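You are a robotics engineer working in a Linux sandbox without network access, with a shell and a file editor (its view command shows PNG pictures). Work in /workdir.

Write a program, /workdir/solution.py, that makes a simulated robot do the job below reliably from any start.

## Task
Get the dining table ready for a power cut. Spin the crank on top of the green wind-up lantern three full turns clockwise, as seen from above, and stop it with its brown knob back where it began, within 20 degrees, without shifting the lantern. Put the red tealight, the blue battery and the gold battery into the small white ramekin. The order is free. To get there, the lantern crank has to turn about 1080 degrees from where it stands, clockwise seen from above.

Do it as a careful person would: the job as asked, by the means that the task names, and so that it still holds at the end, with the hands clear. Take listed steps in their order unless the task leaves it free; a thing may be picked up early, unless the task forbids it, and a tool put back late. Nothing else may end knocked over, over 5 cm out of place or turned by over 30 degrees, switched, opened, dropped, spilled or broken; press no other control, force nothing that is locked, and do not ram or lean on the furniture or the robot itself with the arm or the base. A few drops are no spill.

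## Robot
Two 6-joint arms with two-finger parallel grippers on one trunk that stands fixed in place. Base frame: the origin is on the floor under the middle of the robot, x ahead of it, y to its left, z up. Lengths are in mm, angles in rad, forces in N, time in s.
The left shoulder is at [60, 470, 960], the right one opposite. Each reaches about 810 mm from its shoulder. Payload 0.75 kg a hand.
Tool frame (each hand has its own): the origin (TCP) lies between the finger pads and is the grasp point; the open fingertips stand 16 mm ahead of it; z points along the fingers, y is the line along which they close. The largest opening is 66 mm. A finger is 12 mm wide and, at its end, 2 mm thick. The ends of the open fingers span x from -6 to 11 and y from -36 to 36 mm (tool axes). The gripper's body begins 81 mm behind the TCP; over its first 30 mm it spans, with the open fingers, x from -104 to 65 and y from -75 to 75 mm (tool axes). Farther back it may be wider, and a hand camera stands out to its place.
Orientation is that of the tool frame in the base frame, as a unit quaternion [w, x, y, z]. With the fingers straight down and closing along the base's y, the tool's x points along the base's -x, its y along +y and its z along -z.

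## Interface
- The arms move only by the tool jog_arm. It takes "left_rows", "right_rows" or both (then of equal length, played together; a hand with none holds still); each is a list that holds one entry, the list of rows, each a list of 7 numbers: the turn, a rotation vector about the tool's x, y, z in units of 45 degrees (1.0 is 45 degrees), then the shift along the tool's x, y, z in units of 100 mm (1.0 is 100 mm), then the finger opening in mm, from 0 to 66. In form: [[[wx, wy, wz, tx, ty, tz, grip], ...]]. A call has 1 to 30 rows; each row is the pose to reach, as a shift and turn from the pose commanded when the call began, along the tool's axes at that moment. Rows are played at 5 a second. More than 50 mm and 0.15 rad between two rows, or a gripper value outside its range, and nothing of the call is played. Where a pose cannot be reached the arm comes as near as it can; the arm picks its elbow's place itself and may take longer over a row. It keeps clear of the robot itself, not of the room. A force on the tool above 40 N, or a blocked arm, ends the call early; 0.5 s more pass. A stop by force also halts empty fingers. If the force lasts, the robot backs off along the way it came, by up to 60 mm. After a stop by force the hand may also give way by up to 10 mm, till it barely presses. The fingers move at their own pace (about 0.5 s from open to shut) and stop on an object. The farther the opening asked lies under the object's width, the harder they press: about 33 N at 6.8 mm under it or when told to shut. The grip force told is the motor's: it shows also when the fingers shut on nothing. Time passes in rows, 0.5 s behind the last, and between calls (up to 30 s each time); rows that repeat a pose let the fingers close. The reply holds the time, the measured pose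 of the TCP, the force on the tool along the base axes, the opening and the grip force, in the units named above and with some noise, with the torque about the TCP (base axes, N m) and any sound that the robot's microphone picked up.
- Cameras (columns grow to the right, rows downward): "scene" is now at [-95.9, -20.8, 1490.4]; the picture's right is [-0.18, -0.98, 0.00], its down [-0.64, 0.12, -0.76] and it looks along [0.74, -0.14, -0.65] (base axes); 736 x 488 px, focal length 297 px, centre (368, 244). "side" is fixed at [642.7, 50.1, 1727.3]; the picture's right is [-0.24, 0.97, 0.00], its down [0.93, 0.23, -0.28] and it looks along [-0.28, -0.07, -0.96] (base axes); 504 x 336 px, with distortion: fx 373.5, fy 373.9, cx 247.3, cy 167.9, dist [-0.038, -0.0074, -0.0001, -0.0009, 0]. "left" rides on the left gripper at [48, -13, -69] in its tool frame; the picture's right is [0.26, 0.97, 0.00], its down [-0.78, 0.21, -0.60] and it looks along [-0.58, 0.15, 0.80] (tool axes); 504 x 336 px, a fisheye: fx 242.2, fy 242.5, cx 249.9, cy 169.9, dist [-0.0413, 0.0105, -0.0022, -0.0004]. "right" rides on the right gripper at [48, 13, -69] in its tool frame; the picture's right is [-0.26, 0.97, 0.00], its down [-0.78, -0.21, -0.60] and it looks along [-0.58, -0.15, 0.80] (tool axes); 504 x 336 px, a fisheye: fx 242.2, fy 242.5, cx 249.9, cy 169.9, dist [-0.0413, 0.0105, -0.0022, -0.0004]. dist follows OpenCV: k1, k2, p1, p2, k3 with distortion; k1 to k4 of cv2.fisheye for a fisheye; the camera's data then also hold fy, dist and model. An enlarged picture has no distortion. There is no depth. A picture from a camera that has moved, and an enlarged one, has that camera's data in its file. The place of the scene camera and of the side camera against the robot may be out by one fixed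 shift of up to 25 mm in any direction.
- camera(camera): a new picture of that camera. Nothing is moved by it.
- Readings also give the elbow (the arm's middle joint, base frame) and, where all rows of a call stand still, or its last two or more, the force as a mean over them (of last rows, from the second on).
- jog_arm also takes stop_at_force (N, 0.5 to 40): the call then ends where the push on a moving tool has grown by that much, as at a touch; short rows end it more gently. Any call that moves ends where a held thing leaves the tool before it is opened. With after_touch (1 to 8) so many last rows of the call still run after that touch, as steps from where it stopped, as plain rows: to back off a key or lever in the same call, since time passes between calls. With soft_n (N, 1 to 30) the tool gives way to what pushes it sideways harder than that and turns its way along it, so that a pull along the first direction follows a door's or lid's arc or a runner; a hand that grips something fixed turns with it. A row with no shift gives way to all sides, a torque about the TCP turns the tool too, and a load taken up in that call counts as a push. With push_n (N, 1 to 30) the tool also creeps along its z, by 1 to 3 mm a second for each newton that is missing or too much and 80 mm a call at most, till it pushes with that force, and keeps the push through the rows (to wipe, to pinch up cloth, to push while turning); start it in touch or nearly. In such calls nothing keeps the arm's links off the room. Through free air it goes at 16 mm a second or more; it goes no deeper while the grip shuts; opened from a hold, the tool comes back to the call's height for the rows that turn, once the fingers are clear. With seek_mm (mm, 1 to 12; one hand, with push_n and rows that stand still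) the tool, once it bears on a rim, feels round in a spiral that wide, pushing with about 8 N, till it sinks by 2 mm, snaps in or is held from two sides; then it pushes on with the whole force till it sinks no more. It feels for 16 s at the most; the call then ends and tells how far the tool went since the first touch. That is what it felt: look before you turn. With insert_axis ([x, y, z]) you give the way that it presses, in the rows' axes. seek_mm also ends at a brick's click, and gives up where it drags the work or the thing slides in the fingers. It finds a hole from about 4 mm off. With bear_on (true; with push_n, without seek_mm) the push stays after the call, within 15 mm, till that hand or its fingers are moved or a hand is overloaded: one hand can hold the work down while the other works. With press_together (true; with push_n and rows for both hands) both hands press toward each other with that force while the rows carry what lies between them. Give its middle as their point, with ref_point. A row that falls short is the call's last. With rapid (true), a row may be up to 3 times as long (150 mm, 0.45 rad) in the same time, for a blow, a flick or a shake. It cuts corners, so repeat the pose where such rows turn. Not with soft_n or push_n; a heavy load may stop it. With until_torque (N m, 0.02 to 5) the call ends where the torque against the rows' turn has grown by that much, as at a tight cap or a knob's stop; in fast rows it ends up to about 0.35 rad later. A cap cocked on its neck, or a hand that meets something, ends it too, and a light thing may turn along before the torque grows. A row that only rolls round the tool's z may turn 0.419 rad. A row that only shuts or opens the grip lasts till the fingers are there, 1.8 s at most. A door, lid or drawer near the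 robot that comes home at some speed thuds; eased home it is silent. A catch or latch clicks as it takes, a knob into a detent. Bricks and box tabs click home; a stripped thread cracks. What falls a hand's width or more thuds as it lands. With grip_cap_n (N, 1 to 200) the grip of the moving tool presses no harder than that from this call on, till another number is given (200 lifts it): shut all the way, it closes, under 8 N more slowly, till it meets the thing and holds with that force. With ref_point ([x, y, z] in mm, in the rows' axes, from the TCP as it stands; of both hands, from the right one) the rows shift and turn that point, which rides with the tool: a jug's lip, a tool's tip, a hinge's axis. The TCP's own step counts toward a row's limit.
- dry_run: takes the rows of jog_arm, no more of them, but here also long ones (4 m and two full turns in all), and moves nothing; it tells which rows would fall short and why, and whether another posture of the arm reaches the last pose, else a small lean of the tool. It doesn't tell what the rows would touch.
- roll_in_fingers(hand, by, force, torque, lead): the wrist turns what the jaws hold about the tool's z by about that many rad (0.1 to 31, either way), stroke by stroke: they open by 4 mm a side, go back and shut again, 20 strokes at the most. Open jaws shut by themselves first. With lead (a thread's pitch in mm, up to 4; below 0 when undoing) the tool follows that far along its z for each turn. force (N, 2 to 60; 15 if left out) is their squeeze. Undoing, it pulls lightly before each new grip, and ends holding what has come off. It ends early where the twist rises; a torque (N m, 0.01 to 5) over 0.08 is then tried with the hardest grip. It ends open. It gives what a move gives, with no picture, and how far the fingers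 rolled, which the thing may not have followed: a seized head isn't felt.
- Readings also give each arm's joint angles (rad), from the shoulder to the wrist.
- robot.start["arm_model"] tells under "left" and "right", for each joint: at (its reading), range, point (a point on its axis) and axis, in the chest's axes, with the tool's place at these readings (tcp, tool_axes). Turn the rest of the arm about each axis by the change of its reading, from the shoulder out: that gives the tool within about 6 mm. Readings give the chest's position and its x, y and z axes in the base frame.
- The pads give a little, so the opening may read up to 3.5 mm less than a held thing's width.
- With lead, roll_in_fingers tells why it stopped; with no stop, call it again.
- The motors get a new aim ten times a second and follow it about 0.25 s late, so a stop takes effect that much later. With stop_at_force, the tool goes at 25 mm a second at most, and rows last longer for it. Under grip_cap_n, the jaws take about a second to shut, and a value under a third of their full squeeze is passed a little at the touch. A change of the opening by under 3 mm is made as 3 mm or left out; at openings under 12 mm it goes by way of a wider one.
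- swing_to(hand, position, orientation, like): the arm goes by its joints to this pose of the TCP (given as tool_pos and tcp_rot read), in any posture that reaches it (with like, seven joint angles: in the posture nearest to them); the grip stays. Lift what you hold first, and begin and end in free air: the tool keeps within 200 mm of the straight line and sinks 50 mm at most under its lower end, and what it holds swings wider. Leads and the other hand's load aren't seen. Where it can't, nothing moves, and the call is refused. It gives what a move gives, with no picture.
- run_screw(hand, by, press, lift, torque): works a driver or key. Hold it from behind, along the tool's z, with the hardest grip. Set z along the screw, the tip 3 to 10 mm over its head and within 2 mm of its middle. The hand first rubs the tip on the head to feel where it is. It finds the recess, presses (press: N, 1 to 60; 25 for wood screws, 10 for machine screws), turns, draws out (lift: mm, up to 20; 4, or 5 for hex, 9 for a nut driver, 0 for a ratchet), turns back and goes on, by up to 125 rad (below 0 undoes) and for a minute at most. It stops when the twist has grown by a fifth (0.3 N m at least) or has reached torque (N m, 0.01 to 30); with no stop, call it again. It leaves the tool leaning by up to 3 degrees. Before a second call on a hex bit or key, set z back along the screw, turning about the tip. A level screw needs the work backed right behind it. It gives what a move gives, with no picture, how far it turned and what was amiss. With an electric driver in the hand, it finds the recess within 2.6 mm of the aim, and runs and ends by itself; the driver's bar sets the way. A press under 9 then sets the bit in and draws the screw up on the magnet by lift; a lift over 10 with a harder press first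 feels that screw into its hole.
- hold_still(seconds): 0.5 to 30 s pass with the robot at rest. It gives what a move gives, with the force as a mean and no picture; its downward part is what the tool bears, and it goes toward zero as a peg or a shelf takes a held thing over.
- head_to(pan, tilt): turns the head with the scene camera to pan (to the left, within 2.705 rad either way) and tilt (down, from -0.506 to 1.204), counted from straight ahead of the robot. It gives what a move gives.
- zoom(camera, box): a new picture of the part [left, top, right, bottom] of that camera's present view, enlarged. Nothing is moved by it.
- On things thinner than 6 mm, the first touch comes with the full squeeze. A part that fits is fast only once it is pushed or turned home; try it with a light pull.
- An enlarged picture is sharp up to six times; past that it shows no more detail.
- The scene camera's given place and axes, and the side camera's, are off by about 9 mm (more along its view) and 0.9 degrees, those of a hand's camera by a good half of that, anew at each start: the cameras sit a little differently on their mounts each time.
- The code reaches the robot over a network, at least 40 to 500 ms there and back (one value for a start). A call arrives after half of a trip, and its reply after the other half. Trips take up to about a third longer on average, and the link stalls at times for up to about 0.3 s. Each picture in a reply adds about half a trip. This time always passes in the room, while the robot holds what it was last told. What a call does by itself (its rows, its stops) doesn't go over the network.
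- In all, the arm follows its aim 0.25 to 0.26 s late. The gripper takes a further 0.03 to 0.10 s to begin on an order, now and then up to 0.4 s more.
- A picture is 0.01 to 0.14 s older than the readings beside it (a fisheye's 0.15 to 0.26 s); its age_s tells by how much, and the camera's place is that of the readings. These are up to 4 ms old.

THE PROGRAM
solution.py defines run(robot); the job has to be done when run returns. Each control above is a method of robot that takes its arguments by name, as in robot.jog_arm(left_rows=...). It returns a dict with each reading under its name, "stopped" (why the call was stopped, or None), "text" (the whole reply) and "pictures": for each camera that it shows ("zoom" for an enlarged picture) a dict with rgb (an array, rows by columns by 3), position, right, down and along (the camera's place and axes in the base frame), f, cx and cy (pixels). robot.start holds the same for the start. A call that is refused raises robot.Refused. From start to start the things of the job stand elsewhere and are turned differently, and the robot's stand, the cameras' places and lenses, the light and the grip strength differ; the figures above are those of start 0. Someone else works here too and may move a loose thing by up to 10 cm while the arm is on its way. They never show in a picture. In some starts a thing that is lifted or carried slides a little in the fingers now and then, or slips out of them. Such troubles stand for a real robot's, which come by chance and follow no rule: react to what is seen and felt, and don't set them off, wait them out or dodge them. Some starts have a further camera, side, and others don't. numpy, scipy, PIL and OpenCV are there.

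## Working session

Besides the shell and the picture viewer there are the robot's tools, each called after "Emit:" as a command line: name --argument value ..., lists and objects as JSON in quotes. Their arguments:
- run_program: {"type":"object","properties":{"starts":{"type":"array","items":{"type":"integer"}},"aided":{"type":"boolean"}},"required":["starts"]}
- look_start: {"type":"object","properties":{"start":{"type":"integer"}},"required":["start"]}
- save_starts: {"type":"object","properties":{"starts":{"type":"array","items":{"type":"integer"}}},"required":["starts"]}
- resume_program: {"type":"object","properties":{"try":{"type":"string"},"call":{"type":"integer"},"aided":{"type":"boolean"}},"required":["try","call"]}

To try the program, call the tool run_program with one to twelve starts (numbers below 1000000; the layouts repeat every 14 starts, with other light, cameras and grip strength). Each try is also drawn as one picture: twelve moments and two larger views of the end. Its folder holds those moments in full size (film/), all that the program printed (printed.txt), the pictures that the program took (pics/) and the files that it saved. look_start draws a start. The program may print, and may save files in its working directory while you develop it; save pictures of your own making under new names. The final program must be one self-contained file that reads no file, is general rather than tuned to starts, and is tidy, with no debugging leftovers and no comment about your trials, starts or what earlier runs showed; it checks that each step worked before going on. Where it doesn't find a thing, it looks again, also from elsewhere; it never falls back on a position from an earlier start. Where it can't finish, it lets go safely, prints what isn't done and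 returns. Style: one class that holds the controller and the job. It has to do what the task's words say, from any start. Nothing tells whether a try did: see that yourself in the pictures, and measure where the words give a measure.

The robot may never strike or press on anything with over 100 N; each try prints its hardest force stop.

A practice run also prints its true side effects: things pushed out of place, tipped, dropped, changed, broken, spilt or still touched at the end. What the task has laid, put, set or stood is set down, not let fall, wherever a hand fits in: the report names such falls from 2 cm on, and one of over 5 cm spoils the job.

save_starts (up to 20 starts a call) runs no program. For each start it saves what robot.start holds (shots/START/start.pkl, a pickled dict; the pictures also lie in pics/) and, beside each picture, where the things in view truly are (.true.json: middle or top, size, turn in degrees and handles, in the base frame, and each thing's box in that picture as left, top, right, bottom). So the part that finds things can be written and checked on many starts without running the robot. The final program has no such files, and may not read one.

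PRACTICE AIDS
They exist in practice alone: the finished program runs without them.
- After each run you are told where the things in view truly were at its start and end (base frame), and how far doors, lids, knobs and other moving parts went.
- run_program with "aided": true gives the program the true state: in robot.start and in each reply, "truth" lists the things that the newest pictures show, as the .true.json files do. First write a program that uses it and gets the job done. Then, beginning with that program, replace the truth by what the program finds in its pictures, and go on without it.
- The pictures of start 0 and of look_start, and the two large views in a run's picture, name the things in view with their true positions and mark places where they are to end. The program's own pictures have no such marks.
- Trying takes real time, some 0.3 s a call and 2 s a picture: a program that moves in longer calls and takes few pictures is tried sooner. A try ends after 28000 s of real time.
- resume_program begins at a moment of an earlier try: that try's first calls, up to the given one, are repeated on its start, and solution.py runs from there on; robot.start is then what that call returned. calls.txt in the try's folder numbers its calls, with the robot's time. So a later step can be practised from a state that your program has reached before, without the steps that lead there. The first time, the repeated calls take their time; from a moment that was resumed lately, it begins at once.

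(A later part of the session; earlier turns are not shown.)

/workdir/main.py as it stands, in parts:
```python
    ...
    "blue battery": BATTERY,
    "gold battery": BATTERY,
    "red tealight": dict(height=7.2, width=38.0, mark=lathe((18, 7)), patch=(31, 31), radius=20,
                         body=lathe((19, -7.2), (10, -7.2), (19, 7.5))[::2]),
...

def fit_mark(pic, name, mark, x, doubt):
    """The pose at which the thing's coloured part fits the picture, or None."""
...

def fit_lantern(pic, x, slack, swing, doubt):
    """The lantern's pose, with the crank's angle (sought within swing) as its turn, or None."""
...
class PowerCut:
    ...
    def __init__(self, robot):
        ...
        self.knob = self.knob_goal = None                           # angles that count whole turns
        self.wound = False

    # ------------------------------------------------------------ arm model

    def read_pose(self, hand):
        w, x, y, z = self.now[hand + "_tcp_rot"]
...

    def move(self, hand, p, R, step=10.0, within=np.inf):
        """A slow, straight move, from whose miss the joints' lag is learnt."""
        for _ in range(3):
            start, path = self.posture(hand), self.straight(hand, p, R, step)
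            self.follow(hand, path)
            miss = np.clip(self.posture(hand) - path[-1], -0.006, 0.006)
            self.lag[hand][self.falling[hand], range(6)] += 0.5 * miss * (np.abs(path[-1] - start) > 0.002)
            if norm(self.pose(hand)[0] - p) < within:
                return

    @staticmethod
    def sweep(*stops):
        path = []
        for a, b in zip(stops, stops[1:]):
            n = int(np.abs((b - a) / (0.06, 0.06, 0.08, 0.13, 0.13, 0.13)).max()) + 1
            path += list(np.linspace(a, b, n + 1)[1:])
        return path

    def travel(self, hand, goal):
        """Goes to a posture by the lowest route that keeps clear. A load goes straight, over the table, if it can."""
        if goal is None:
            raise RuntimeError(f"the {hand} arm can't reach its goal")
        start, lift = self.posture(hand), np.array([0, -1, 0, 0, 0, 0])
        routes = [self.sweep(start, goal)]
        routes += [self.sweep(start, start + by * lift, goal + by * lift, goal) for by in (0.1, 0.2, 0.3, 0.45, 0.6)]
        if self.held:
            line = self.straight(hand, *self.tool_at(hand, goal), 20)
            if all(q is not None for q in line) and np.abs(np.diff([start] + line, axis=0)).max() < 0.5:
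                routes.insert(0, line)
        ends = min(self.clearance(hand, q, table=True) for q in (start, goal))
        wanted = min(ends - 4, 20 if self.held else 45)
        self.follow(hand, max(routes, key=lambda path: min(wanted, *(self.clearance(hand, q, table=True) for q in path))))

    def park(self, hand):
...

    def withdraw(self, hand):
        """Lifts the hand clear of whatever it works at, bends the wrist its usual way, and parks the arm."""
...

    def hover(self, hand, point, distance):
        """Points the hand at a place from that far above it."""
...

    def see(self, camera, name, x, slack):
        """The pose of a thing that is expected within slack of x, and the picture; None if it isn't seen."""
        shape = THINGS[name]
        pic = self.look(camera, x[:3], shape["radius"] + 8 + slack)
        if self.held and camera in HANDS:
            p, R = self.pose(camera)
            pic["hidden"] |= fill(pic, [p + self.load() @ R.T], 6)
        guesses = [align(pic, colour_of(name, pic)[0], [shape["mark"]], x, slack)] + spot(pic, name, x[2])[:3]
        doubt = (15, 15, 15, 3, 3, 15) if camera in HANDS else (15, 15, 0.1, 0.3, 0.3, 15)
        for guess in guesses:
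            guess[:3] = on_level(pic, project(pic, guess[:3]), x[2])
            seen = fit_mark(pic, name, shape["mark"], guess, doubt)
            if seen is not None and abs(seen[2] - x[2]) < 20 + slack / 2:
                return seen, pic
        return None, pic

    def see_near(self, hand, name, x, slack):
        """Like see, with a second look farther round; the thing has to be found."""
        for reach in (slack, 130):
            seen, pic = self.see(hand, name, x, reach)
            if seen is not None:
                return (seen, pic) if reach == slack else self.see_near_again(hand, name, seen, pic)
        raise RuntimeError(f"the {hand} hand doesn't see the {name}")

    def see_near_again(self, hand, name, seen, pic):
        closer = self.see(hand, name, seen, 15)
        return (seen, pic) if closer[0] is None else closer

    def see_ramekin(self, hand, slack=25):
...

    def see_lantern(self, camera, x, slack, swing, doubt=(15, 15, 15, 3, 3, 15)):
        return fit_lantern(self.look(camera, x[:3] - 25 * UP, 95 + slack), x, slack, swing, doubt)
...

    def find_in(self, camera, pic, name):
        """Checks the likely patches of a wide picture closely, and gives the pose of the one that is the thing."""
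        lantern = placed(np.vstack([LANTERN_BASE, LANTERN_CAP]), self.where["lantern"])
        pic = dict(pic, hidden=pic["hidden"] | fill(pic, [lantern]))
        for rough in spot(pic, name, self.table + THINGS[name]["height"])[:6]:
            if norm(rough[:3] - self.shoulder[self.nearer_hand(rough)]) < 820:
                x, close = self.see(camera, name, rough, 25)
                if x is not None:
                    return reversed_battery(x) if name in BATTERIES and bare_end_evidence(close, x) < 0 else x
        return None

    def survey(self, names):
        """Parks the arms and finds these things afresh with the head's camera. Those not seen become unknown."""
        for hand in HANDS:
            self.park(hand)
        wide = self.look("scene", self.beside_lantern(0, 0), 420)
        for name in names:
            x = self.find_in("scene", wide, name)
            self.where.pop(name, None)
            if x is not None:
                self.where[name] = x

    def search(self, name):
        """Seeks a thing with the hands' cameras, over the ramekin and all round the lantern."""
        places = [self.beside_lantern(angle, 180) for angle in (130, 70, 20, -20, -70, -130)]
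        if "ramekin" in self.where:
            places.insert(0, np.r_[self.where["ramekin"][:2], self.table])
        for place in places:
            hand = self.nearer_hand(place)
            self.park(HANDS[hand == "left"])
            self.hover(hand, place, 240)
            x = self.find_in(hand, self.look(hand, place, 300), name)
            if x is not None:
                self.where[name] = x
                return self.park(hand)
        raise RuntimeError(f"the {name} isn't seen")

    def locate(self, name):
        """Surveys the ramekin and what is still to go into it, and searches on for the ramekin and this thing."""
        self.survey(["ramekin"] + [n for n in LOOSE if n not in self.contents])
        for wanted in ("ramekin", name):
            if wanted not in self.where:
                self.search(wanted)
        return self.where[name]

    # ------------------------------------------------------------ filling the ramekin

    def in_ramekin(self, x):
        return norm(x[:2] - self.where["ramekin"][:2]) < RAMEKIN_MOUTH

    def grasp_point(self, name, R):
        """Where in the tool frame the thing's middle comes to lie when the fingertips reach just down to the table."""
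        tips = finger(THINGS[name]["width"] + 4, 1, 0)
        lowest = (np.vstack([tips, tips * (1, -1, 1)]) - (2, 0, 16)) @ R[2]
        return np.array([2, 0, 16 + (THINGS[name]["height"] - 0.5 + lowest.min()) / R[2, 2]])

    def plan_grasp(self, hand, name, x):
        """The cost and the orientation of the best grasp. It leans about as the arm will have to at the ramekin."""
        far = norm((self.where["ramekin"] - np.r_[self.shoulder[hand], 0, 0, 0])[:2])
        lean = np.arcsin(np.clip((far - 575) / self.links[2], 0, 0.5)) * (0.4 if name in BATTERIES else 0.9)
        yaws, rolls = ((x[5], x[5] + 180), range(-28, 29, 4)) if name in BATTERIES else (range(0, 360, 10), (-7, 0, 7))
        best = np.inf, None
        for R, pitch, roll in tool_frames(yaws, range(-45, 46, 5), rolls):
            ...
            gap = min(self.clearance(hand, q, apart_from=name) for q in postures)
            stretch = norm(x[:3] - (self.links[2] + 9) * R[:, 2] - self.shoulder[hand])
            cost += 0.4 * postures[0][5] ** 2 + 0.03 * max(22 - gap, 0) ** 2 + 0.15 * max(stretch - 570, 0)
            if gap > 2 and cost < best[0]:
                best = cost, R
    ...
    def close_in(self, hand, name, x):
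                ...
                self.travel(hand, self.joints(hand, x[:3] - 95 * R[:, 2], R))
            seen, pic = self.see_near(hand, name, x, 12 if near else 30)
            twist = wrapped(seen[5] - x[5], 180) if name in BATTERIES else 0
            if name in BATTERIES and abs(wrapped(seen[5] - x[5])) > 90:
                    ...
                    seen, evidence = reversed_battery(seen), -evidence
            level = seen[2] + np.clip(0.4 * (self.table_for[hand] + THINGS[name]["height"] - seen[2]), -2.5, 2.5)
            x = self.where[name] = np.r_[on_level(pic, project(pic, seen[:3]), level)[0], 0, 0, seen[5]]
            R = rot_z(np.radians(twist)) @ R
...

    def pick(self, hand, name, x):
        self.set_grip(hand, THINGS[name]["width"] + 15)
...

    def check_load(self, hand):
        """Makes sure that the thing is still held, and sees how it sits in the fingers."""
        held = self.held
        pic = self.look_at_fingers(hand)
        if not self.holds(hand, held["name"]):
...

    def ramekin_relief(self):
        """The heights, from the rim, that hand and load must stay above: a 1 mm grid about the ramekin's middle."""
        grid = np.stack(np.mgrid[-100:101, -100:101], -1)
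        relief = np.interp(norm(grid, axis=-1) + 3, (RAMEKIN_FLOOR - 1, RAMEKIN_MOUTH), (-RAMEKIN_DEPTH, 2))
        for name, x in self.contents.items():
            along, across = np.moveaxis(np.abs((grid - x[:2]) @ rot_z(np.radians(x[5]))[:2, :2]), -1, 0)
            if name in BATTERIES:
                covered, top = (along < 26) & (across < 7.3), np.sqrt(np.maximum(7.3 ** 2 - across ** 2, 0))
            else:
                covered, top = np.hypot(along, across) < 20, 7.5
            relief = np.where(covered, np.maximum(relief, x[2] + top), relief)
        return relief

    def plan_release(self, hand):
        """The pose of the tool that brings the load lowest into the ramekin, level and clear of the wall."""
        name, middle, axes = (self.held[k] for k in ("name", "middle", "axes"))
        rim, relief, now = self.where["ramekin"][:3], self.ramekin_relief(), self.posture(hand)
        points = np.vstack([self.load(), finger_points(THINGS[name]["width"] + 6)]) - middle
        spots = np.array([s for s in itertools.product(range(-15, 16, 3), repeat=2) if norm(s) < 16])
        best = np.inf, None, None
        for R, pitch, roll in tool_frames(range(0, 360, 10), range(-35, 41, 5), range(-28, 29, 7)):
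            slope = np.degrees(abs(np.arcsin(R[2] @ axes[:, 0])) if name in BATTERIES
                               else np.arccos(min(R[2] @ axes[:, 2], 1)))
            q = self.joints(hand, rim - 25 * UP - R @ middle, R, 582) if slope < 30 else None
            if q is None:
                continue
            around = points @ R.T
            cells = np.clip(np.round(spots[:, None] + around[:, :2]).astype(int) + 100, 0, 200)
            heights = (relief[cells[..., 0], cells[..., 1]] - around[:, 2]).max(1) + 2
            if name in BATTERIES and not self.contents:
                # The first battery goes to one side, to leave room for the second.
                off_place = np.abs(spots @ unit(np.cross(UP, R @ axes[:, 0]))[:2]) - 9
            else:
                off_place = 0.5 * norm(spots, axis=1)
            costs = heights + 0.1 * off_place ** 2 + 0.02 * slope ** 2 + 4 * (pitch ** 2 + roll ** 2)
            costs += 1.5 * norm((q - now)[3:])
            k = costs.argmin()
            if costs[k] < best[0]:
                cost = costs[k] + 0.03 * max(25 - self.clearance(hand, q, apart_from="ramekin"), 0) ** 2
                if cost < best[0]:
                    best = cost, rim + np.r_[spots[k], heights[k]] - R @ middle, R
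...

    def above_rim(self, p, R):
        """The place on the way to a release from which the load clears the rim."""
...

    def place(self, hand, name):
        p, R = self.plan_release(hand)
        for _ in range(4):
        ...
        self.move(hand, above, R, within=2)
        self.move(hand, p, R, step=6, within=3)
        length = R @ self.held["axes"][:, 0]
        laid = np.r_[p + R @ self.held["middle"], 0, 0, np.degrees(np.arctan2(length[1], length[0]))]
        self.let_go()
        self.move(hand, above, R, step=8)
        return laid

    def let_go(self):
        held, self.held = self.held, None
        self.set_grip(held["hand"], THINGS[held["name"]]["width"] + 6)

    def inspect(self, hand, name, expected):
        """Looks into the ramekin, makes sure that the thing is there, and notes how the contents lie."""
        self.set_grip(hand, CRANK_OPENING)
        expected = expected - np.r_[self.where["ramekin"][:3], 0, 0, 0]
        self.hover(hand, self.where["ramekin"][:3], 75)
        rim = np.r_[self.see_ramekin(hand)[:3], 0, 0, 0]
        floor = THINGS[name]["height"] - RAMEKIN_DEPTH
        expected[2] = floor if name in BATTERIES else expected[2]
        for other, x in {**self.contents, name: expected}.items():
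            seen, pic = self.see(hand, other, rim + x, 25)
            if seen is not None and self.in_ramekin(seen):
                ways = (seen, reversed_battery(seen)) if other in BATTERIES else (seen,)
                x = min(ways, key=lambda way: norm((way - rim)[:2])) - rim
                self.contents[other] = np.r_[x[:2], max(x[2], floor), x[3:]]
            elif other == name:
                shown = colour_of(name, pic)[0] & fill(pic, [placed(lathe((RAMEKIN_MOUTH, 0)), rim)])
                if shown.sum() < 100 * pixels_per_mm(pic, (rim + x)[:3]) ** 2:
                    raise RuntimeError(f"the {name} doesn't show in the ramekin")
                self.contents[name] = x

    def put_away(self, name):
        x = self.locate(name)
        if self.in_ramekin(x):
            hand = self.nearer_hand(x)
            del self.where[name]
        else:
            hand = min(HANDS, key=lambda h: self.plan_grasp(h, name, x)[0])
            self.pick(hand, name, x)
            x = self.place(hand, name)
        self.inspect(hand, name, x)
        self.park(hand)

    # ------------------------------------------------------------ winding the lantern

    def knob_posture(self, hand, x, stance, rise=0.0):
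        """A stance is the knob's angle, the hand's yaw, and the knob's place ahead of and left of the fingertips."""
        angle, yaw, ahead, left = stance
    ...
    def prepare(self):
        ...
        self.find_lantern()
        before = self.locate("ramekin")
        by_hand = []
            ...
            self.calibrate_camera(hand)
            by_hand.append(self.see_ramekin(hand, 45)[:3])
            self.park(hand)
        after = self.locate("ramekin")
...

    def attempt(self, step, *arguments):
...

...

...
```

```bash
cd /workdir; cp main.py tmp/main_v1.py; cat > tmp/edit1.py <<'E'
import re
s=open('/workdir/main.py').read()
def rep(a,b):
    global s
    assert s.count(a)==1,(s.count(a),a)
    s=s.replace(a,b)
def between(a,b,new):
    global s
    i=s.index(a); j=s.index(b,i)
    s=s[:i]+new+s[j:]

rep('''    "gold battery": BATTERY,
''','''    "gold battery": dict(BATTERY, mark=SLEEVE * (1, 0.94, 0.94)),       # its flanks mirror the table
''')
between('def fit_mark(','def fit_lantern(','''def find_rim(pic, x, slack, rise):
    """The pose within slack of x, and within rise of its height, that looks most like the ramekin's bright rim."""
    score = np.pad(np.where(pic["hidden"], np.nan, colour_of("ramekin", pic)[1]), 1, constant_values=np.nan)
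    centres = x[:3] + np.mgrid[-slack:slack + 1:3, -slack:slack + 1:3, -rise:rise + 1:3].reshape(3, -1).T

    def ring(radius):
        at = project(pic, (centres[:, None] + lathe((radius, 0))).reshape(-1, 3))
        column, row = np.clip(at + 1.5, 0, np.array(score.shape[::-1]) - 1).astype(int).T
        return score[row, column].reshape(len(centres), -1)

    rim = ring(41)
    gain = np.nansum(np.clip(rim - ring(46), -0.25, 0.25), 1) + np.nansum(np.clip(rim - ring(35), -0.25, 0.1), 1)
    return np.r_[centres[gain.argmax()], 0, 0, 0]


def fit_mark(pic, name, mark, x, doubt):
    """The pose at which the thing's coloured part fits the picture, or None."""
    mask, score = colour_of(name, pic)
    scale = pixels_per_mm(pic, x[:3])
    spans = [max(3, round(mm * scale)) for mm in (3 if name == "ramekin" else 5, 2.5, 1.2, 0)]
    x, ((on_edge, in_sight),) = fit(pic, [(mark, score)], x, doubt, spans)
    if name == "ramekin":
        return x if on_edge > 0.5 and in_sight > 0.45 else None
    inner, near, far = (fill(pic, [placed(mark, x)], round(mm * scale)) & ~pic["hidden"] for mm in (0, 2, 6))
    around = far & ~near
    coloured = mask[inner].sum() > 0.4 * inner.sum() and mask[around].sum() < 0.15 * around.sum()
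    return x if on_edge > 0.28 and in_sight > 0.35 and coloured else None


''')
between('    def move(self','    @staticmethod','''    def move(self, hand, p, R, step=10.0, within=np.inf):
        """A slow, straight move through free air, from whose miss the joints' lag is learnt."""
        for _ in range(3):
            start, path = self.posture(hand), self.straight(hand, p, R, step)
            self.follow(hand, path)
            miss = np.clip(self.posture(hand) - path[-1], -0.006, 0.006)
            self.lag[hand][self.falling[hand], range(6)] += 0.5 * miss * (np.abs(path[-1] - start) > 0.002)
            if norm((self.pose(hand)[0] - p) * (1, 1, 0.3)) < within:
                return

    def lower(self, hand, p, R):
        """A slow, straight move that may end on a touch."""
        try:
            self.follow(hand, self.straight(hand, p, R, 5))
        except RuntimeError:
            self.take_control(hand)
            if norm(self.pose(hand)[0] - p) > 12:
                raise

    def touch_down(self, hand, p, R):
        """Lowers the fingertips to p and on, till they rest lightly on the table. Gives where that is."""
        for goal in p - np.outer(range(0, 17, 4), UP):
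            before = self.pose(hand)[0][2]
            self.lower(hand, goal, R)
            height = self.pose(hand)[0][2]
            if height - goal[2] > (3 if before - height < 2 else 7):
                break
        p = np.r_[p[:2], height]
        self.lower(hand, p - 2 * UP, R)
        return p

''')
between('    def withdraw(self','    def hover(','''    def back_off(self, hand, gap):
        """Lifts the hand if it is nearer than gap to anything, and bends the wrist its usual way."""
        start, (p, R) = self.posture(hand), self.pose(hand)
        if self.clearance(hand, start, table=True) > gap and start[4] > 0.3:
            return
        path = self.straight(hand, p + 70 * unit(UP - R[:, 2]), R, 8)
        if R[2, 2] > -0.5 or any(q is None for q in path):
            lifted = start - (0, 0.15, 0, 0, 0, 0)
            bent = np.r_[lifted[:4], max(lifted[4], 0.5), lifted[5]]
            path = list(np.linspace(start, lifted, 8)[1:]) + self.sweep(lifted, bent)
        self.follow(hand, path)

    def withdraw(self, hand):
        self.back_off(hand, 60)
        self.park(hand)

''')
between('    def see(self','    def see_lantern(','''    def see(self, camera, name, x, slack):
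        """The pose of a thing that is expected within slack of x, and the picture; None if it isn't seen."""
        shape, by_hand = THINGS[name], camera in HANDS
        pic = self.look(camera, x[:3], shape["radius"] + 8 + slack)
        if self.held and by_hand:
            p, R = self.pose(camera)
            pic["hidden"] |= fill(pic, [p + self.load() @ R.T], 6)
        if name == "ramekin":
            guesses = [find_rim(pic, x, slack, slack * by_hand)]
        else:
            shifted = align(pic, colour_of(name, pic)[0], [shape["mark"]], x, slack)
            guesses = [np.r_[on_level(pic, project(pic, shifted[:3]), x[2])[0], x[3:]]] + spot(pic, name, x[2])[:3]
        doubt = (15, 15, 15, 3, 3, 15) if by_hand else (15, 15, 0.1, 0.3, 0.3, 15)
        for guess in guesses:
            seen = fit_mark(pic, name, shape["mark"], guess, doubt)
            if seen is not None and abs(seen[2] - guess[2]) < 20 + slack / 2:
                return seen, pic
        return None, pic

    def see_ramekin(self, hand, slack=27):
        seen, _ = self.see(hand, "ramekin", self.where["ramekin"], slack)
        if seen is None:
            raise RuntimeError(f"the {hand} hand doesn't see the ramekin")
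        x = self.where["ramekin"] = self.calibrate_arm(hand, seen)
        self.table_for[hand] = x[2] - THINGS["ramekin"]["height"]
        return x

''')
rep('x, close = self.see(camera, name, rough, 25)','x, close = self.see(camera, name, rough, 27)')
between('    def search(self','    # ------------------------------------------------------------ filling','''    def search(self, name):
        """Seeks a thing with the hands' cameras, all round the lantern."""
        for angle in (180, 130, 70, 20, -20, -70, -130):
            place = self.beside_lantern(angle + 7 * self.tries, 180)
            hand = self.nearer_hand(place)
            self.park(HANDS[hand == "left"])
            self.hover(hand, place, 240)
            x = self.find_in(hand, self.look(hand, place, 300), name)
            if x is not None:
                self.where[name] = x
                return self.park(hand)
        raise RuntimeError(f"the {name} isn't seen")

    def locate_ramekin(self):
        """Surveys the ramekin and what is still to go into it."""
        self.survey(["ramekin"] + [name for name in LOOSE if name not in self.contents])
        if "ramekin" not in self.where:
            self.search("ramekin")
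        return self.where["ramekin"]

''')
rep('''    def in_ramekin(self, x):
        return norm(x[:2] - self.where["ramekin"][:2]) < RAMEKIN_MOUTH
''','''    def in_ramekin(self, x):
        return norm(x[:2] - self.where["ramekin"][:2]) < RAMEKIN_MOUTH

    def lies_outside(self, name):
        return name in self.where and not self.in_ramekin(self.where[name])

    def strain(self, hand, p, R):
        """A cost of stretching the arm: near its full length, the joints' friction reads as a large force."""
        return (0.2 + 0.1 * self.tries) * max(norm(p - self.links[2] * R[:, 2] - self.shoulder[hand]) - 565, 0)
''')
rep('''(0.4 if name in BATTERIES else 0.9)
''','''(0.4 if name in BATTERIES else 0.9)
        lean += 0.1 * (self.tries // 2)
''')
rep('''            stretch = norm(x[:3] - (self.links[2] + 9) * R[:, 2] - self.shoulder[hand])
            cost += 0.4 * postures[0][5] ** 2 + 0.03 * max(22 - gap, 0) ** 2 + 0.15 * max(stretch - 570, 0)
''','''            cost += 0.4 * postures[0][5] ** 2 + 0.03 * max(22 - gap, 0) ** 2 + self.strain(hand, x[:3] - 9 * R[:, 2], R)
''')
rep('''            seen, pic = self.see_near(hand, name, x, 12 if near else 30)
''','''            seen, pic = self.see(hand, name, x, 12 if near else 30)
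            if seen is None:
                raise RuntimeError(f"the {name} isn't where it was")
''')
rep('''            level = seen[2] + np.clip(0.4 * (self.table_for[hand] + THINGS[name]["height"] - seen[2]), -2.5, 2.5)
''','''            level = self.table_for[hand] + THINGS[name]["height"]
            level += np.clip(0.6 * (seen[2] - level), -7, 10)
''')
between('    def pick(self','    def check_load(','''    def pick(self, hand, name):
        self.set_grip(hand, THINGS[name]["width"] + 15)
        x, R = self.close_in(hand, name, self.where[name])
        middle = self.grasp_point(name, R)
        self.move(hand, x[:3] - R @ (middle + 14 * UP), R, within=2)
        p = self.touch_down(hand, x[:3] - R @ middle, R)
        self.held = dict(hand=hand, name=name, middle=middle, axes=R.T @ axes_of(x), source=(p, R))
        del self.where[name]
        self.set_grip(hand, 0)
        if not self.holds(hand, name):
            raise RuntimeError(f"the fingers missed the {name}")
        self.move(hand, p + 64 * unit(UP - R[:, 2]), R)

''')
between('    def ramekin_relief(','    def above_rim(','''    def ramekin_relief(self):
        """The heights, from the rim, that hand and load must stay above: a 1 mm grid about the ramekin's middle."""
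        grid = np.stack(np.mgrid[-100:101, -100:101], -1)
        relief = np.interp(norm(grid, axis=-1) + 3, (RAMEKIN_FLOOR - 1, RAMEKIN_MOUTH), (-RAMEKIN_DEPTH, 2))
        for name, x in self.contents.items():
            along, across = np.moveaxis(np.abs((grid - x[:2]) @ rot_z(np.radians(x[5]))[:2, :2]), -1, 0)
            if self.held["name"] not in BATTERIES:
                covered, top = True, 7.3
            elif name in BATTERIES:
                covered, top = (along < 26) & (across < 7.3), np.sqrt(np.maximum(7.3 ** 2 - across ** 2, 0))
            else:
                covered, top = np.hypot(along, across) < 20, 7.5
            relief = np.where(covered, np.maximum(relief, x[2] + top), relief)
        return relief

    def plan_release(self, hand):
        """The pose of the tool that brings the load lowest into the ramekin, level and clear of the wall."""
        name, middle, axes = (self.held[k] for k in ("name", "middle", "axes"))
        rim, relief, now = self.where["ramekin"][:3], self.ramekin_relief(), self.posture(hand)
        points = np.vstack([self.load(), finger_points(THINGS[name]["width"] + 6)]) - middle
        spots = np.array([s for s in itertools.product(range(-15, 16, 3), repeat=2) if norm(s) < 16])
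        best = np.inf, None, None
        for R, pitch, roll in tool_frames(range(0, 360, 10), range(-35, 41, 5), range(-28, 29, 7)):
            slope = np.degrees(abs(np.arcsin(R[2] @ axes[:, 0])) if name in BATTERIES
                               else np.arccos(min(R[2] @ axes[:, 2], 1)))
            if slope > 30 or self.joints(hand, rim - 25 * UP - R @ middle, R, 595) is None:
                continue
            around = points @ R.T
            cells = np.clip(np.round(spots[:, None] + around[:, :2]).astype(int) + 100, 0, 200)
            heights = (relief[cells[..., 0], cells[..., 1]] - around[:, 2]).max(1) + 2
            if name not in BATTERIES:
                # The tealight has to stand on both batteries.
                off_place = 1.2 * norm(spots - np.mean([x[:2] for x in self.contents.values()] or 0, 0), axis=1)
            elif self.contents:
                off_place = 0.5 * norm(spots, axis=1)
            else:
                # The first battery goes to one side, to leave room for the second.
                off_place = np.abs(spots @ unit(np.cross(UP, R @ axes[:, 0]))[:2]) - 9
            costs = heights + 0.1 * off_place ** 2 + 0.02 * slope ** 2 + 4 * (pitch ** 2 + roll ** 2)
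            k = costs.argmin()
            p = rim + np.r_[spots[k], heights[k]] - R @ middle
            cost = costs[k] + self.strain(hand, p, R)
            postures = [self.joints(hand, at, R, 586) for at in (p, self.above_rim(p, R))] if cost < best[0] else [None]
            if all(q is not None for q in postures):
                gap = self.clearance(hand, postures[0], apart_from="ramekin")
                cost += 1.5 * norm((postures[0] - now)[3:]) + 0.03 * max(25 - gap, 0) ** 2
                if cost < best[0]:
                    best = cost, p, R
        if best[1] is None:
            raise RuntimeError(f"the {hand} hand doesn't reach into the ramekin")
        return best[1:]

''')
rep('''        self.move(hand, p, R, step=6, within=3)
''','''        self.lower(hand, p, R)
''')
rep('''    def place(self, hand, name):
''','''    def place(self, hand):
        """Sets the load down in the ramekin. Gives its pose, from the middle of the rim."""
''')
rep('''        laid = np.r_[p + R @ self.held["middle"], 0, 0, np.degrees(np.arctan2(length[1], length[0]))]
        self.let_go()
        self.move(hand, above, R, step=8)
        return laid
''','''        middle = p + R @ self.held["middle"] - self.where["ramekin"][:3]
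        self.let_go()
        self.move(hand, above, R, step=8)
        return np.r_[middle, 0, 0, np.degrees(np.arctan2(length[1], length[0]))]
''')
between('    def let_go(','    # ------------------------------------------------------------ winding','''    def let_go(self):
        (hand, name), self.held = (self.held["hand"], self.held["name"]), None
        self.set_grip(hand, np.clip(self.now[hand + "_width"], THINGS[name]["width"], 60) + 6)

    def inspect(self, hand, name, expected):
        """Looks into the ramekin and notes how the contents lie. Tells whether the thing shows there."""
        self.set_grip(hand, CRANK_OPENING)
        self.hover(hand, self.where["ramekin"][:3], 75)
        rim = np.r_[self.see_ramekin(hand)[:3], 0, 0, 0]
        floor = THINGS[name]["height"] - RAMEKIN_DEPTH
        expected = np.r_[expected[:2], floor if name in BATTERIES else expected[2], expected[3:]]
        for other, x in {**self.contents, name: expected}.items():
            seen, pic = self.see(hand, other, rim + x, 25)
            if seen is not None and self.in_ramekin(seen):
                ways = (seen, reversed_battery(seen)) if other in BATTERIES else (seen,)
                x = min(ways, key=lambda way: norm((way - rim)[:2])) - rim
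                self.contents[other] = np.r_[x[:2], max(x[2], floor), x[3:]]
            else:
                shown = colour_of(other, pic)[0] & fill(pic, [placed(lathe((RAMEKIN_MOUTH, 0)), rim)])
                if shown.sum() > 100 * pixels_per_mm(pic, (rim + x)[:3]) ** 2:
                    self.contents[other] = x
        self.park(hand)
        return name in self.contents

    def put_away(self, name):
        ramekin = self.locate_ramekin()
        if not self.lies_outside(name):
            self.where.pop(name, None)
            if self.inspect(self.nearer_hand(ramekin), name, np.array([0, 0, -20, 0, 0, 0])):
                return
            self.search(name)
        hand = min(HANDS, key=lambda h: self.plan_grasp(h, name, self.where[name])[0])
        self.pick(hand, name)
        laid = self.place(hand)
        if not self.inspect(hand, name, laid):
            self.survey([name])
            if self.lies_outside(name):
                raise RuntimeError(f"the {name} lies outside the ramekin")
            self.where.pop(name, None)
            self.contents[name] = laid
            print(f"The {name} was set down in the ramekin and isn't seen outside, but its colour doesn't show inside.")

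''')
rep('before = self.locate("ramekin")','before = self.locate_ramekin()')
rep('after = self.locate("ramekin")','after = self.locate_ramekin()')
rep('self.see_ramekin(hand, 45)','self.see_ramekin(hand, 54)')
between('        held = self.held\n        if held and','        for hand in HANDS:\n            self.withdraw','''        if self.held:
            hand, (p, R) = self.held["hand"], self.held["source"]
            if self.now[hand + "_width"] > 6 and norm(self.pose(hand)[0] - p) > 10:
                self.back_off(hand, 12)
                self.travel(hand, self.joints(hand, p + 64 * unit(UP - R[:, 2]), R))
                self.lower(hand, p, R)
            self.let_go()
''')
between('    def attempt(','    def fill_order(','''    def attempt(self, step, *arguments):
        """Tries a step several times, clearing up after each failure. Tells whether it worked."""
        for self.tries in range(8):
            if not self.tidy:
                break
            try:
                step(*arguments)
                return True
            except (RuntimeError, self.robot.Refused) as trouble:
                print("Trouble:", trouble)
            self.tidy = any(self.recovers() for _ in range(5))
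        return False

    def recovers(self):
        try:
            self.recover()
            return True
        except (RuntimeError, self.robot.Refused) as trouble:
            print("Trouble while clearing up:", trouble)
            return False

''')
rep('''        self.wound = False

''','''        self.wound = False
        self.tries = 0                                              # how often the present step has failed
        self.tidy = True                                            # whether the hands are empty and clear between steps

''')
between('        self.survey(("ramekin",) + LOOSE)','    def run(self):','''        self.locate_ramekin()
        self.survey(LOOSE)
        for name in filter(self.lies_outside, LOOSE):
            self.contents.pop(name, None)
        for name in LOOSE:
            self.where.pop(name, None)
        for name in LOOSE:
            if name not in self.contents:
                self.put_away(name)

''')
open('/workdir/main.py','w').write(s)
E
python3 tmp/edit1.py && python3 -m py_compile main.py && cd tmp && cat > t7.py <<'E'
from fits import *
from multiprocessing import Pool
cv2.setNumThreads(1)
C=pickle.load(open('ramcases.pkl','rb'))
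mark=M.THINGS['ramekin']['mark']
def one(pic,y,slack):
    g=M.find_rim(pic,y,slack,slack); s=M.pixels_per_mm(pic,g[:3])
    z,((e,v),)=M.fit(pic,[(mark,M.colour_of('ramekin',pic)[1])],g,(15,15,15,3,3,15),[max(3,round(mm*s)) for mm in (3,2.5,1.2,0)])
    return e,v,z
def job(k):
    n,pic,x=C[k]; rng=np.random.default_rng(k); e,v,z=one(pic,x,54); out=[(e,v,0)]
    for t in range(6):
        a=rng.uniform(0,7); e,v,w=one(pic,z*(1,1,1,0,0,0)+np.r_[rng.uniform(30,100)*np.array([np.cos(a),np.sin(a)]),0,0,0,0],27); out.append((e,v,np.linalg.norm((w-z)[:3])))
    return out
if __name__=='__main__':
    with Pool(2) as p: R=np.array(p.map(job,range(len(C))))
    np.set_printoptions(precision=2)
    print(np.sort(R[:,0,0])[:12],np.sort(R[:,0,1])[:5]); N=R[:,1:].reshape(-1,3); N=N[(N[:,2]>4)&(N[:,1]>.45)]; print(len(N),N[np.argsort(-N[:,0])[:12]])
E
OMP_NUM_THREADS=1 python3 t7.py
```

```text
[0.6  0.62 0.62 0.65 0.65 0.65 0.7  0.7  0.71 0.71 0.72 0.72] [0.61 0.62 0.63 0.64 0.65]
409 [[ 0.65  0.66  4.04]
 [ 0.58  0.63  5.22]
 [ 0.53  0.72  6.25]
 [ 0.53  0.64  5.82]
 [ 0.51  1.    6.74]
 [ 0.51  0.67 29.19]
 [ 0.5   1.    7.57]
 [ 0.5   0.85 34.84]
 [ 0.49  1.    7.94]
 [ 0.47  1.   10.98]
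 [ 0.47  1.   12.01]
 [ 0.47  1.   11.36]]
```

```bash
cd /workdir; cat > tmp/ed.py <<'E'
s=open('/workdir/main.py').read()
def rep(a,b):
    global s
    assert s.count(a)==1,(s.count(a),a)
    s=s.replace(a,b)
def between(a,b,new):
    global s
    i=s.index(a); j=s.index(b,i)
    s=s[:i]+new+s[j:]
def save(): open('/workdir/main.py','w').write(s); compile(s,'main','exec')
E
cd tmp; cat > edit2.py <<'E'
from ed import *
between('    def find_in(self','    def search(self','''    def find_in(self, camera, pic, name):
        """Checks the likely patches of a wide picture closely, and gives the pose of the one that is the thing."""
        covers = [placed(np.vstack([LANTERN_BASE, LANTERN_CAP]), self.where["lantern"])]
        if name != "ramekin":
            covers.append(placed(lathe((RAMEKIN_MOUTH, 0), (RAMEKIN_FLOOR, -RAMEKIN_DEPTH)), self.where["ramekin"]))
        pic = dict(pic, hidden=pic["hidden"] | fill(pic, covers))
        for rough in spot(pic, name, self.table + THINGS[name]["height"])[:6]:
            if norm(rough[:3] - self.shoulder[self.nearer_hand(rough)]) < 850:
                x, close = self.see(camera, name, rough, 27)
                if x is not None and (name == "ramekin" or not self.in_ramekin(x)):
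                    return reversed_battery(x) if name in BATTERIES and bare_end_evidence(close, x) < 0 else x
        return None

    def survey(self):
        """Parks the arms and finds afresh, with the head's camera, the ramekin and what lies outside it."""
        for hand in HANDS:
            self.park(hand)
        wide = self.look("scene", self.beside_lantern(0, 0), 420)
        for name in ("ramekin", *LOOSE):
            x = self.find_in("scene", wide, name)
            self.where.pop(name, None)
            if x is not None:
                self.where[name] = x
                self.contents.pop(name, None)
            elif name == "ramekin":
                self.search(name)

''')
between('    def locate_ramekin(self','    # ------------------------------------------------------------ filling','')
between('    def lies_outside(self','    def strain(','')
between('    def put_away(self','    # ------------------------------------------------------------ winding','''    def put_away(self, name):
        self.survey()
        if name not in self.where:
            if self.inspect(self.nearer_hand(self.where["ramekin"]), name, np.array([0, 0, -20, 0, 0, 0])):
                return
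            self.search(name)
        hand = min(HANDS, key=lambda h: self.plan_grasp(h, name, self.where[name])[0])
        self.pick(hand, name)
        laid = self.place(hand)
        if not self.inspect(hand, name, laid):
            self.survey()
            if name in self.where:
                raise RuntimeError(f"the {name} lies outside the ramekin")
            self.contents[name] = laid
            print(f"The {name} was set down in the ramekin and isn't seen outside, but its colour doesn't show inside.")

''')
rep('''        before = self.locate_ramekin()
        by_hand = []
''','''        self.survey()
        before, by_hand = self.where["ramekin"], []
''')
rep('''        after = self.locate_ramekin()
''','''        self.survey()
        after = self.where["ramekin"]
''')
between('    def check_table(self','    def run(self):','''    def check_table(self):
        """Puts away whatever still, or again, lies outside the ramekin."""
        self.survey()
        for name in LOOSE:
            if name not in self.contents:
                self.put_away(name)

''')
rep('on_edge > 0.5 and in_sight > 0.45','on_edge > 0.54 and in_sight > 0.45')
save()
E
python3 edit2.py; cat > t11.py <<'E'
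from fits import *
E=[]
for r in sorted(glob.glob('/workdir/runs/02[5-8]_start*')):
    log=pickle.load(open(r+'/log.pkl','rb')); n=0
    for l in log:
        fs=[f for f in l['fits'] if f.get('name')=='ramekin' and f['ok']]
        if l['cam']=='scene' and fs and n%4==0:
            f=fs[0]; pic=dict(l['pic'],**f['cam']); pic['hidden']=np.zeros(pic['rgb'].shape[:2],bool)
            g=M.find_rim(pic,f['x']*(1,1,1,0,0,0)+(10,-13,0,0,0,0),27,0); s=M.pixels_per_mm(pic,g[:3])
            z,((e,v),)=M.fit(pic,[(M.THINGS['ramekin']['mark'],M.colour_of('ramekin',pic)[1])],g,(15,15,.1,.3,.3,15),[max(3,round(mm*s)) for mm in (3,2.5,1.2,0)])
            E.append((e,f['m'][0,0],np.linalg.norm((z-f['x'])[:2])))
        n+=l['cam']=='scene' and bool(fs)
np.set_printoptions(precision=2); E=np.array(E); print(len(E),E[np.argsort(E[:,0])[:10]].tolist(),E[:,2].max())
E
python3 t11.py
```

```text
41 [[0.6717948717948717, 0.676923076923077, 0.01450064125626092], [0.6752577319587629, 0.6804123711340206, 0.01581285486078027], [0.7105263157894737, 0.7157894736842105, 0.013230902402603469], [0.7157894736842105, 0.7157894736842105, 0.009826590103917012], [0.7157894736842105, 0.7157894736842105, 0.015316977654931766], [0.7157894736842105, 0.7157894736842105, 0.01580140613072979], [0.7157894736842105, 0.7210526315789474, 0.0034704786290694588], [0.717948717948718, 0.717948717948718, 0.01809302360847818], [0.7193877551020408, 0.7244897959183674, 0.036281114660992736], [0.72, 0.715, 0.04839626430992902]] 0.04839626430992902
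```

```bash
cd /workdir; ls shots; python3 - <<'E'
import json,glob
print(json.dumps(json.load(open(glob.glob('shots/0/pics/*scene.true.json')[0])))[:1500])
E
```

```text
0
1
10
11
12
13
14
15
16
17
18
19
2
3
4
5
6
7
8
9
{"time_s": 0.0, "things": [{"name": "lantern crank", "centre": [586.0, -107.0, 944.0], "handles": [[580.0, -113.0, 955.0]], "moves": "turns", "axis": [0.0, 0.0, -1.0], "pivot": [608.0, -85.0, 910.0], "now": 0.0, "shut_open": [0.0, 360.0], "box": [341, 228, 359, 244]}, {"name": "tealight", "centre": [647.0, 199.0, 767.0], "size": [38.0, 38.0, 15.0], "yaw": 102.0, "tilt": 0, "foot_top_z": [760.0, 775.0]}, {"name": "ramekin", "top": [438.0, -85.0, 764.0], "size": [52.0, 52.0], "yaw": -135.0}, {"name": "rechargeable battery", "centre": [531.0, -230.0, 767.0], "size": [50.0, 15.0, 15.0], "yaw": 134.0, "tilt": 0, "foot_top_z": [760.0, 775.0], "box": [390, 279, 401, 291]}, {"name": "rechargeable battery", "centre": [555.0, 153.0, 767.0], "size": [50.0, 15.0, 15.0], "yaw": 115.0, "tilt": 0, "foot_top_z": [760.0, 775.0], "box": [265, 292, 282, 303]}, {"name": "ramekin", "centre": [438.0, -85.0, 783.0], "size": [86.0, 84.0, 45.0], "yaw": -135.0, "tilt": 0, "foot_top_z": [760.0, 805.0], "box": [340, 296, 370, 329]}, {"name": "wind-up lantern", "centre": [608.0, -85.0, 835.0], "size": [123.0, 123.0, 150.0], "yaw": -135.0, "tilt": 0, "foot_top_z": [760.0, 910.0], "box": [328, 232, 366, 289]}]}
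```

```bash
cd /workdir/tmp; cat > cover.py <<'E'
from fits import *
import json,types,time
from multiprocessing import Pool
cv2.setNumThreads(1)
def setup(s):
    st=pickle.load(open(f'/workdir/shots/{s}/start.pkl','rb')); P=M.PowerCut(types.SimpleNamespace(start=st)); P.table=760
    T=[t for t in json.load(open(glob.glob(f'/workdir/shots/{s}/pics/*scene.true.json')[0]))['things'] if 'centre' in t]
    b=iter(M.BATTERIES)
    for t in T:
        n={'tealight':'red tealight','ramekin':'ramekin','wind-up lantern':'lantern'}.get(t['name']) or (next(b) if 'battery' in t['name'] else None)
        if n: P.where[n]=np.array([*t['centre'][:2],760+M.THINGS[n]['height'],0,0,t['yaw']],float)
    return P
def job(s):
    P=setup(s); rng=np.random.default_rng(s); W=dict(P.where); out=[]
    for name in [n for n in M.LOOSE if n in W]:
        for k in range(9):
            while True:
                a=rng.uniform(0,7); x=W[name]+np.r_[(k>0)*rng.uniform(60,100)*np.array([np.cos(a),np.sin(a)]),0,0,0,(k>0)*rng.uniform(-30,30)]
                if k==0 or all(np.linalg.norm(x[:2]-w[:2])>M.THINGS[n]['radius']+M.THINGS[name]['radius']+15 for n,w in W.items() if n!=name): break
            P.where=dict(W,**{name:x}); P.held=None; P.contents={}; P.grip={h:M.THINGS[name]['width']+15 for h in M.HANDS}
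            c,R,h=min(((*P.plan_grasp(h,name,x),h) for h in M.HANDS),key=lambda o:o[0]); rel=None
            if R is not None:
                P.held=dict(hand=h,name=name,middle=P.grasp_point(name,R),axes=R.T@M.axes_of(x)); P.grip[h]=0; del P.where[name]
                if name=='red tealight': P.contents={n:np.array([0,y,-32.8,0,0,0]) for n,y in zip(M.BATTERIES,(-8,8))}
                try:
                    p,Q=P.plan_release(h); m=p+Q@P.held['middle']-W['ramekin'][:3]; A=Q@P.held['axes']
                    rel=(*m+(0,0,32.8-14.5*(name=='red tealight')),np.degrees(np.arccos(-Q[2,2])),np.degrees(abs(np.arcsin(A[2,0])) if name in M.BATTERIES else np.arccos(min(1,A[2,2]))),np.linalg.norm(p-200*Q[:,2]-P.shoulder[h]))
                except RuntimeError: pass
            out.append((s,name[:3],k,x[[0,1,5]],h[0],c,None if R is None else np.degrees(np.arccos(-R[2,2])),rel))
    return out
if __name__=='__main__':
    t=time.time()
    with Pool(2) as p: O=sum(p.map(job,range(14)),[])
    print(len(O),time.time()-t); pickle.dump(O,open('cover.pkl','wb'))
    for o in O:
        if o[7] is None or o[7][2]>10 or o[7][4]>15: print(*o[:5],'%.0f'%o[5],o[6] and '%.0f'%o[6],o[7] and np.array(o[7]))
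    A=np.array([o[7] for o in O if o[7]]); print(np.percentile(A[:,2:],[50,90,100],axis=0))
E
OMP_NUM_THREADS=1 python3 cover.py
```

```text
378 335.43181920051575
0 gol 0 [555. 153. 115.] l 0 10 [  3.   -9.   20.2  29.6   0.  578. ]
0 gol 1 [488.4 202.3 104.3] l 0 10 [  3.   -9.   20.2  29.6   0.  578. ]
0 gol 2 [516.4  90.4 108.5] l 0 10 [  3.   -9.   20.2  29.6   0.  578. ]
0 gol 3 [545.1 247.5  88.5] l 1 10 [  3.   -9.   20.2  29.6   0.  578. ]
0 gol 4 [508.5 199.8 112. ] l 0 10 [  3.   -9.   20.2  29.6   0.  578. ]
0 gol 5 [607.5 107.9  88.1] l 9 28 [ -3.   -6.   12.2  25.9   0.  583.6]
0 gol 6 [490.3 173.7  90.4] l 1 10 [  3.   -9.   20.2  29.6   0.  578. ]
0 gol 7 [511.5  95.7 125.3] l 0 10 [  3.   -9.   20.2  29.6   0.  578. ]
0 gol 8 [571.9 249.2 106.9] l 0 10 [  3.   -9.   20.2  29.6   0.  578. ]
0 red 1 [720.4 226.6 117.5] l 3 40 [  3.   -3.   12.   35.    5.  561.4]
0 red 3 [709.7 214.4 115.7] l 2 40 [  3.   -3.   12.   35.    5.  561.4]
0 red 4 [743.6 219.5  72.9] l 7 45 [  3.   -3.   11.8  35.   10.  561.3]
0 red 5 [743.5 175.6 129.4] l inf None None
0 red 7 [715.5 159.2  85.9] l 6 45 [  3.   -3.   11.8  35.   10.  561.3]
0 red 8 [723.  138.8  88. ] l inf None None
1 red 1 [731.4  99.1 174.6] l inf None None
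1 red 3 [701.8 161.4 141.4] l 11 40 [  0.    0.    8.7  25.   15.  565. ]
1 red 4 [709.3 151.5 171.8] l 14 45 [  3.    0.   11.8  35.   10.  550. ]
1 red 7 [697.  164.3 143. ] l 10 40 [  0.    0.    8.7  25.   15.  565. ]
4 blu 2 [ 462.4 -157.4  -97.4] r 0 5 [  6.    9.   11.2  21.6   0.  576.8]
4 blu 3 [447.2 -86.3 -67. ] r 1 5 [  6.    9.   11.2  21.6   0.  576.8]
4 blu 4 [ 462.9 -124.9  -96. ] r 0 5 [  6.    9.   11.2  21.6   0.  576.8]
4 blu 5 [ 463.4 -140.   -69.7] r 1 5 [  6.    9.   11.2  21.6   0.  576.8]
4 blu 6 [ 495.9 -154.8  -70.2] r 1 5 [  6.    9.   11.2  21.6   0.  576.8]
4 blu 7 [ 454.9 -123.8  -97.4] r 0 5 [  6.    9.   11.2  21.6   0.  576.8]
6 red 1 [687.4 116.4 120. ] l 11 40 [  0.    0.    8.7  25.   15.  554.6]
6 red 2 [680.5  92.  111.9] l 13 45 [  3.    0.   11.8  35.   10.  566.1]
9 blu 8 [ 442.4 -131.4  150.4] r 1 5 [  6.    9.   11.2  21.6   0.  583.3]
10 gol 0 [457.  27. 115.] l 0 10 [  3.   -9.   20.2  29.6   0.  577.9]
10 gol 1 [426.7 116.6  89.1] l 0 10 [  3.   -9.   20.2  29.6   0.  577.9]
10 gol 2 [523.3  -5.1 116.2] l 6 35 [ -3.   -6.   16.4  30.7   5.  568.7]
10 gol 3 [428.5 100.  125.5] l 0 10 [  3.   -9.   20.2  29.6   0.  577.9]
10 gol 4 [390.3  -2.7  95.4] l 0 10 [  3.   -9.   20.2  29.6   0.  577.9]
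10 gol 5 [414.  101.4  88.9] l 0 10 [  3.   -9.   20.2  29.6   0.  577.9]
10 gol 6 [385.8   6.4  90.8] l 0 10 [  3.   -9.   20.2  29.6   0.  577.9]
10 gol 7 [516.5 -28.4  85.8] l 11 37 [ -3.   -6.   14.1  30.7   5.  567.4]
10 gol 8 [531.9  37.5 138.7] l 2 25 [ -3.   -6.   11.3  25.9   0.  585.6]
10 red 1 [670.5  87.5  42.4] l 5 45 [  3.   -3.   11.8  35.   10.  561.2]
10 red 3 [695.6 162.4  36.2] l 3 45 [  3.   -3.   11.8  35.   10.  561.2]
10 red 5 [673.  162.5  48.4] l 1 35 [  0.    0.   12.9  30.    5.  568.5]
10 red 8 [675.5 196.3  74.3] l 1 35 [  0.    0.   12.9  30.    5.  568.5]
12 blu 4 [ 710.3 -162.4   66.8] r 33 47 [ -6.    3.   12.4  25.9  19.8 493.9]
12 blu 5 [ 706.7 -152.6   53. ] l inf None None
12 blu 8 [ 715.8 -181.2   22.1] r 29 43 [  6.   -6.   10.5  25.9  14.9 461.7]
12 gol 0 [515. -11. -44.] l 5 35 [ -3.   -6.   16.4  30.7   5.  568.8]
12 gol 1 [487.7  52.2 -17.2] l 0 15 [ -3.   -9.   16.2  28.4   9.7 578.8]
12 gol 2 [471.4  75.4 -24.9] l 0 10 [  3.   -9.   20.2  29.6   0.  578. ]
12 gol 3 [572.4  39.1 -28.2] l 4 30 [ -3.   -6.   15.9  30.7   0.  568.5]
12 gol 4 [521.5  56.2 -69.4] l 1 16 [ -3.   -6.   11.2  25.9   9.9 585.7]
12 gol 5 [594.8  40.3 -32.3] l 6 35 [ -3.   -6.   16.4  30.7   5.  568.8]
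12 gol 6 [529.7  47.5 -69.7] l 1 20 [ -6.   -6.   13.9  25.9   5.  583.9]
12 gol 7 [502.   78.2 -62.5] l 1 11 [ -3.   -6.   11.6  25.9  14.9 585.8]
12 gol 8 [527.   50.1 -73.4] l 1 20 [ -6.   -6.   13.9  25.9   5.  583.9]
12 red 8 [597.3  59.6 117.4] l 1 35 [  0.    0.   12.9  30.    5.  568.6]
13 red 2 [744.4 157.5 -89.6] l inf None None
13 red 3 [753.3 214.1 -73.1] l inf None None
13 red 4 [713.4 121.4 -92.7] l inf None None
13 red 5 [ 686.9  110.8 -102.3] l 14 45 [  3.    0.   11.8  35.   10.  550. ]
13 red 6 [725.7 139.9 -87.9] l inf None None
[[  4.5  15.    0.  564.9]
 [ 11.6  25.9   9.9 581.6]
 [ 20.2  35.   19.8 585.8]]
```

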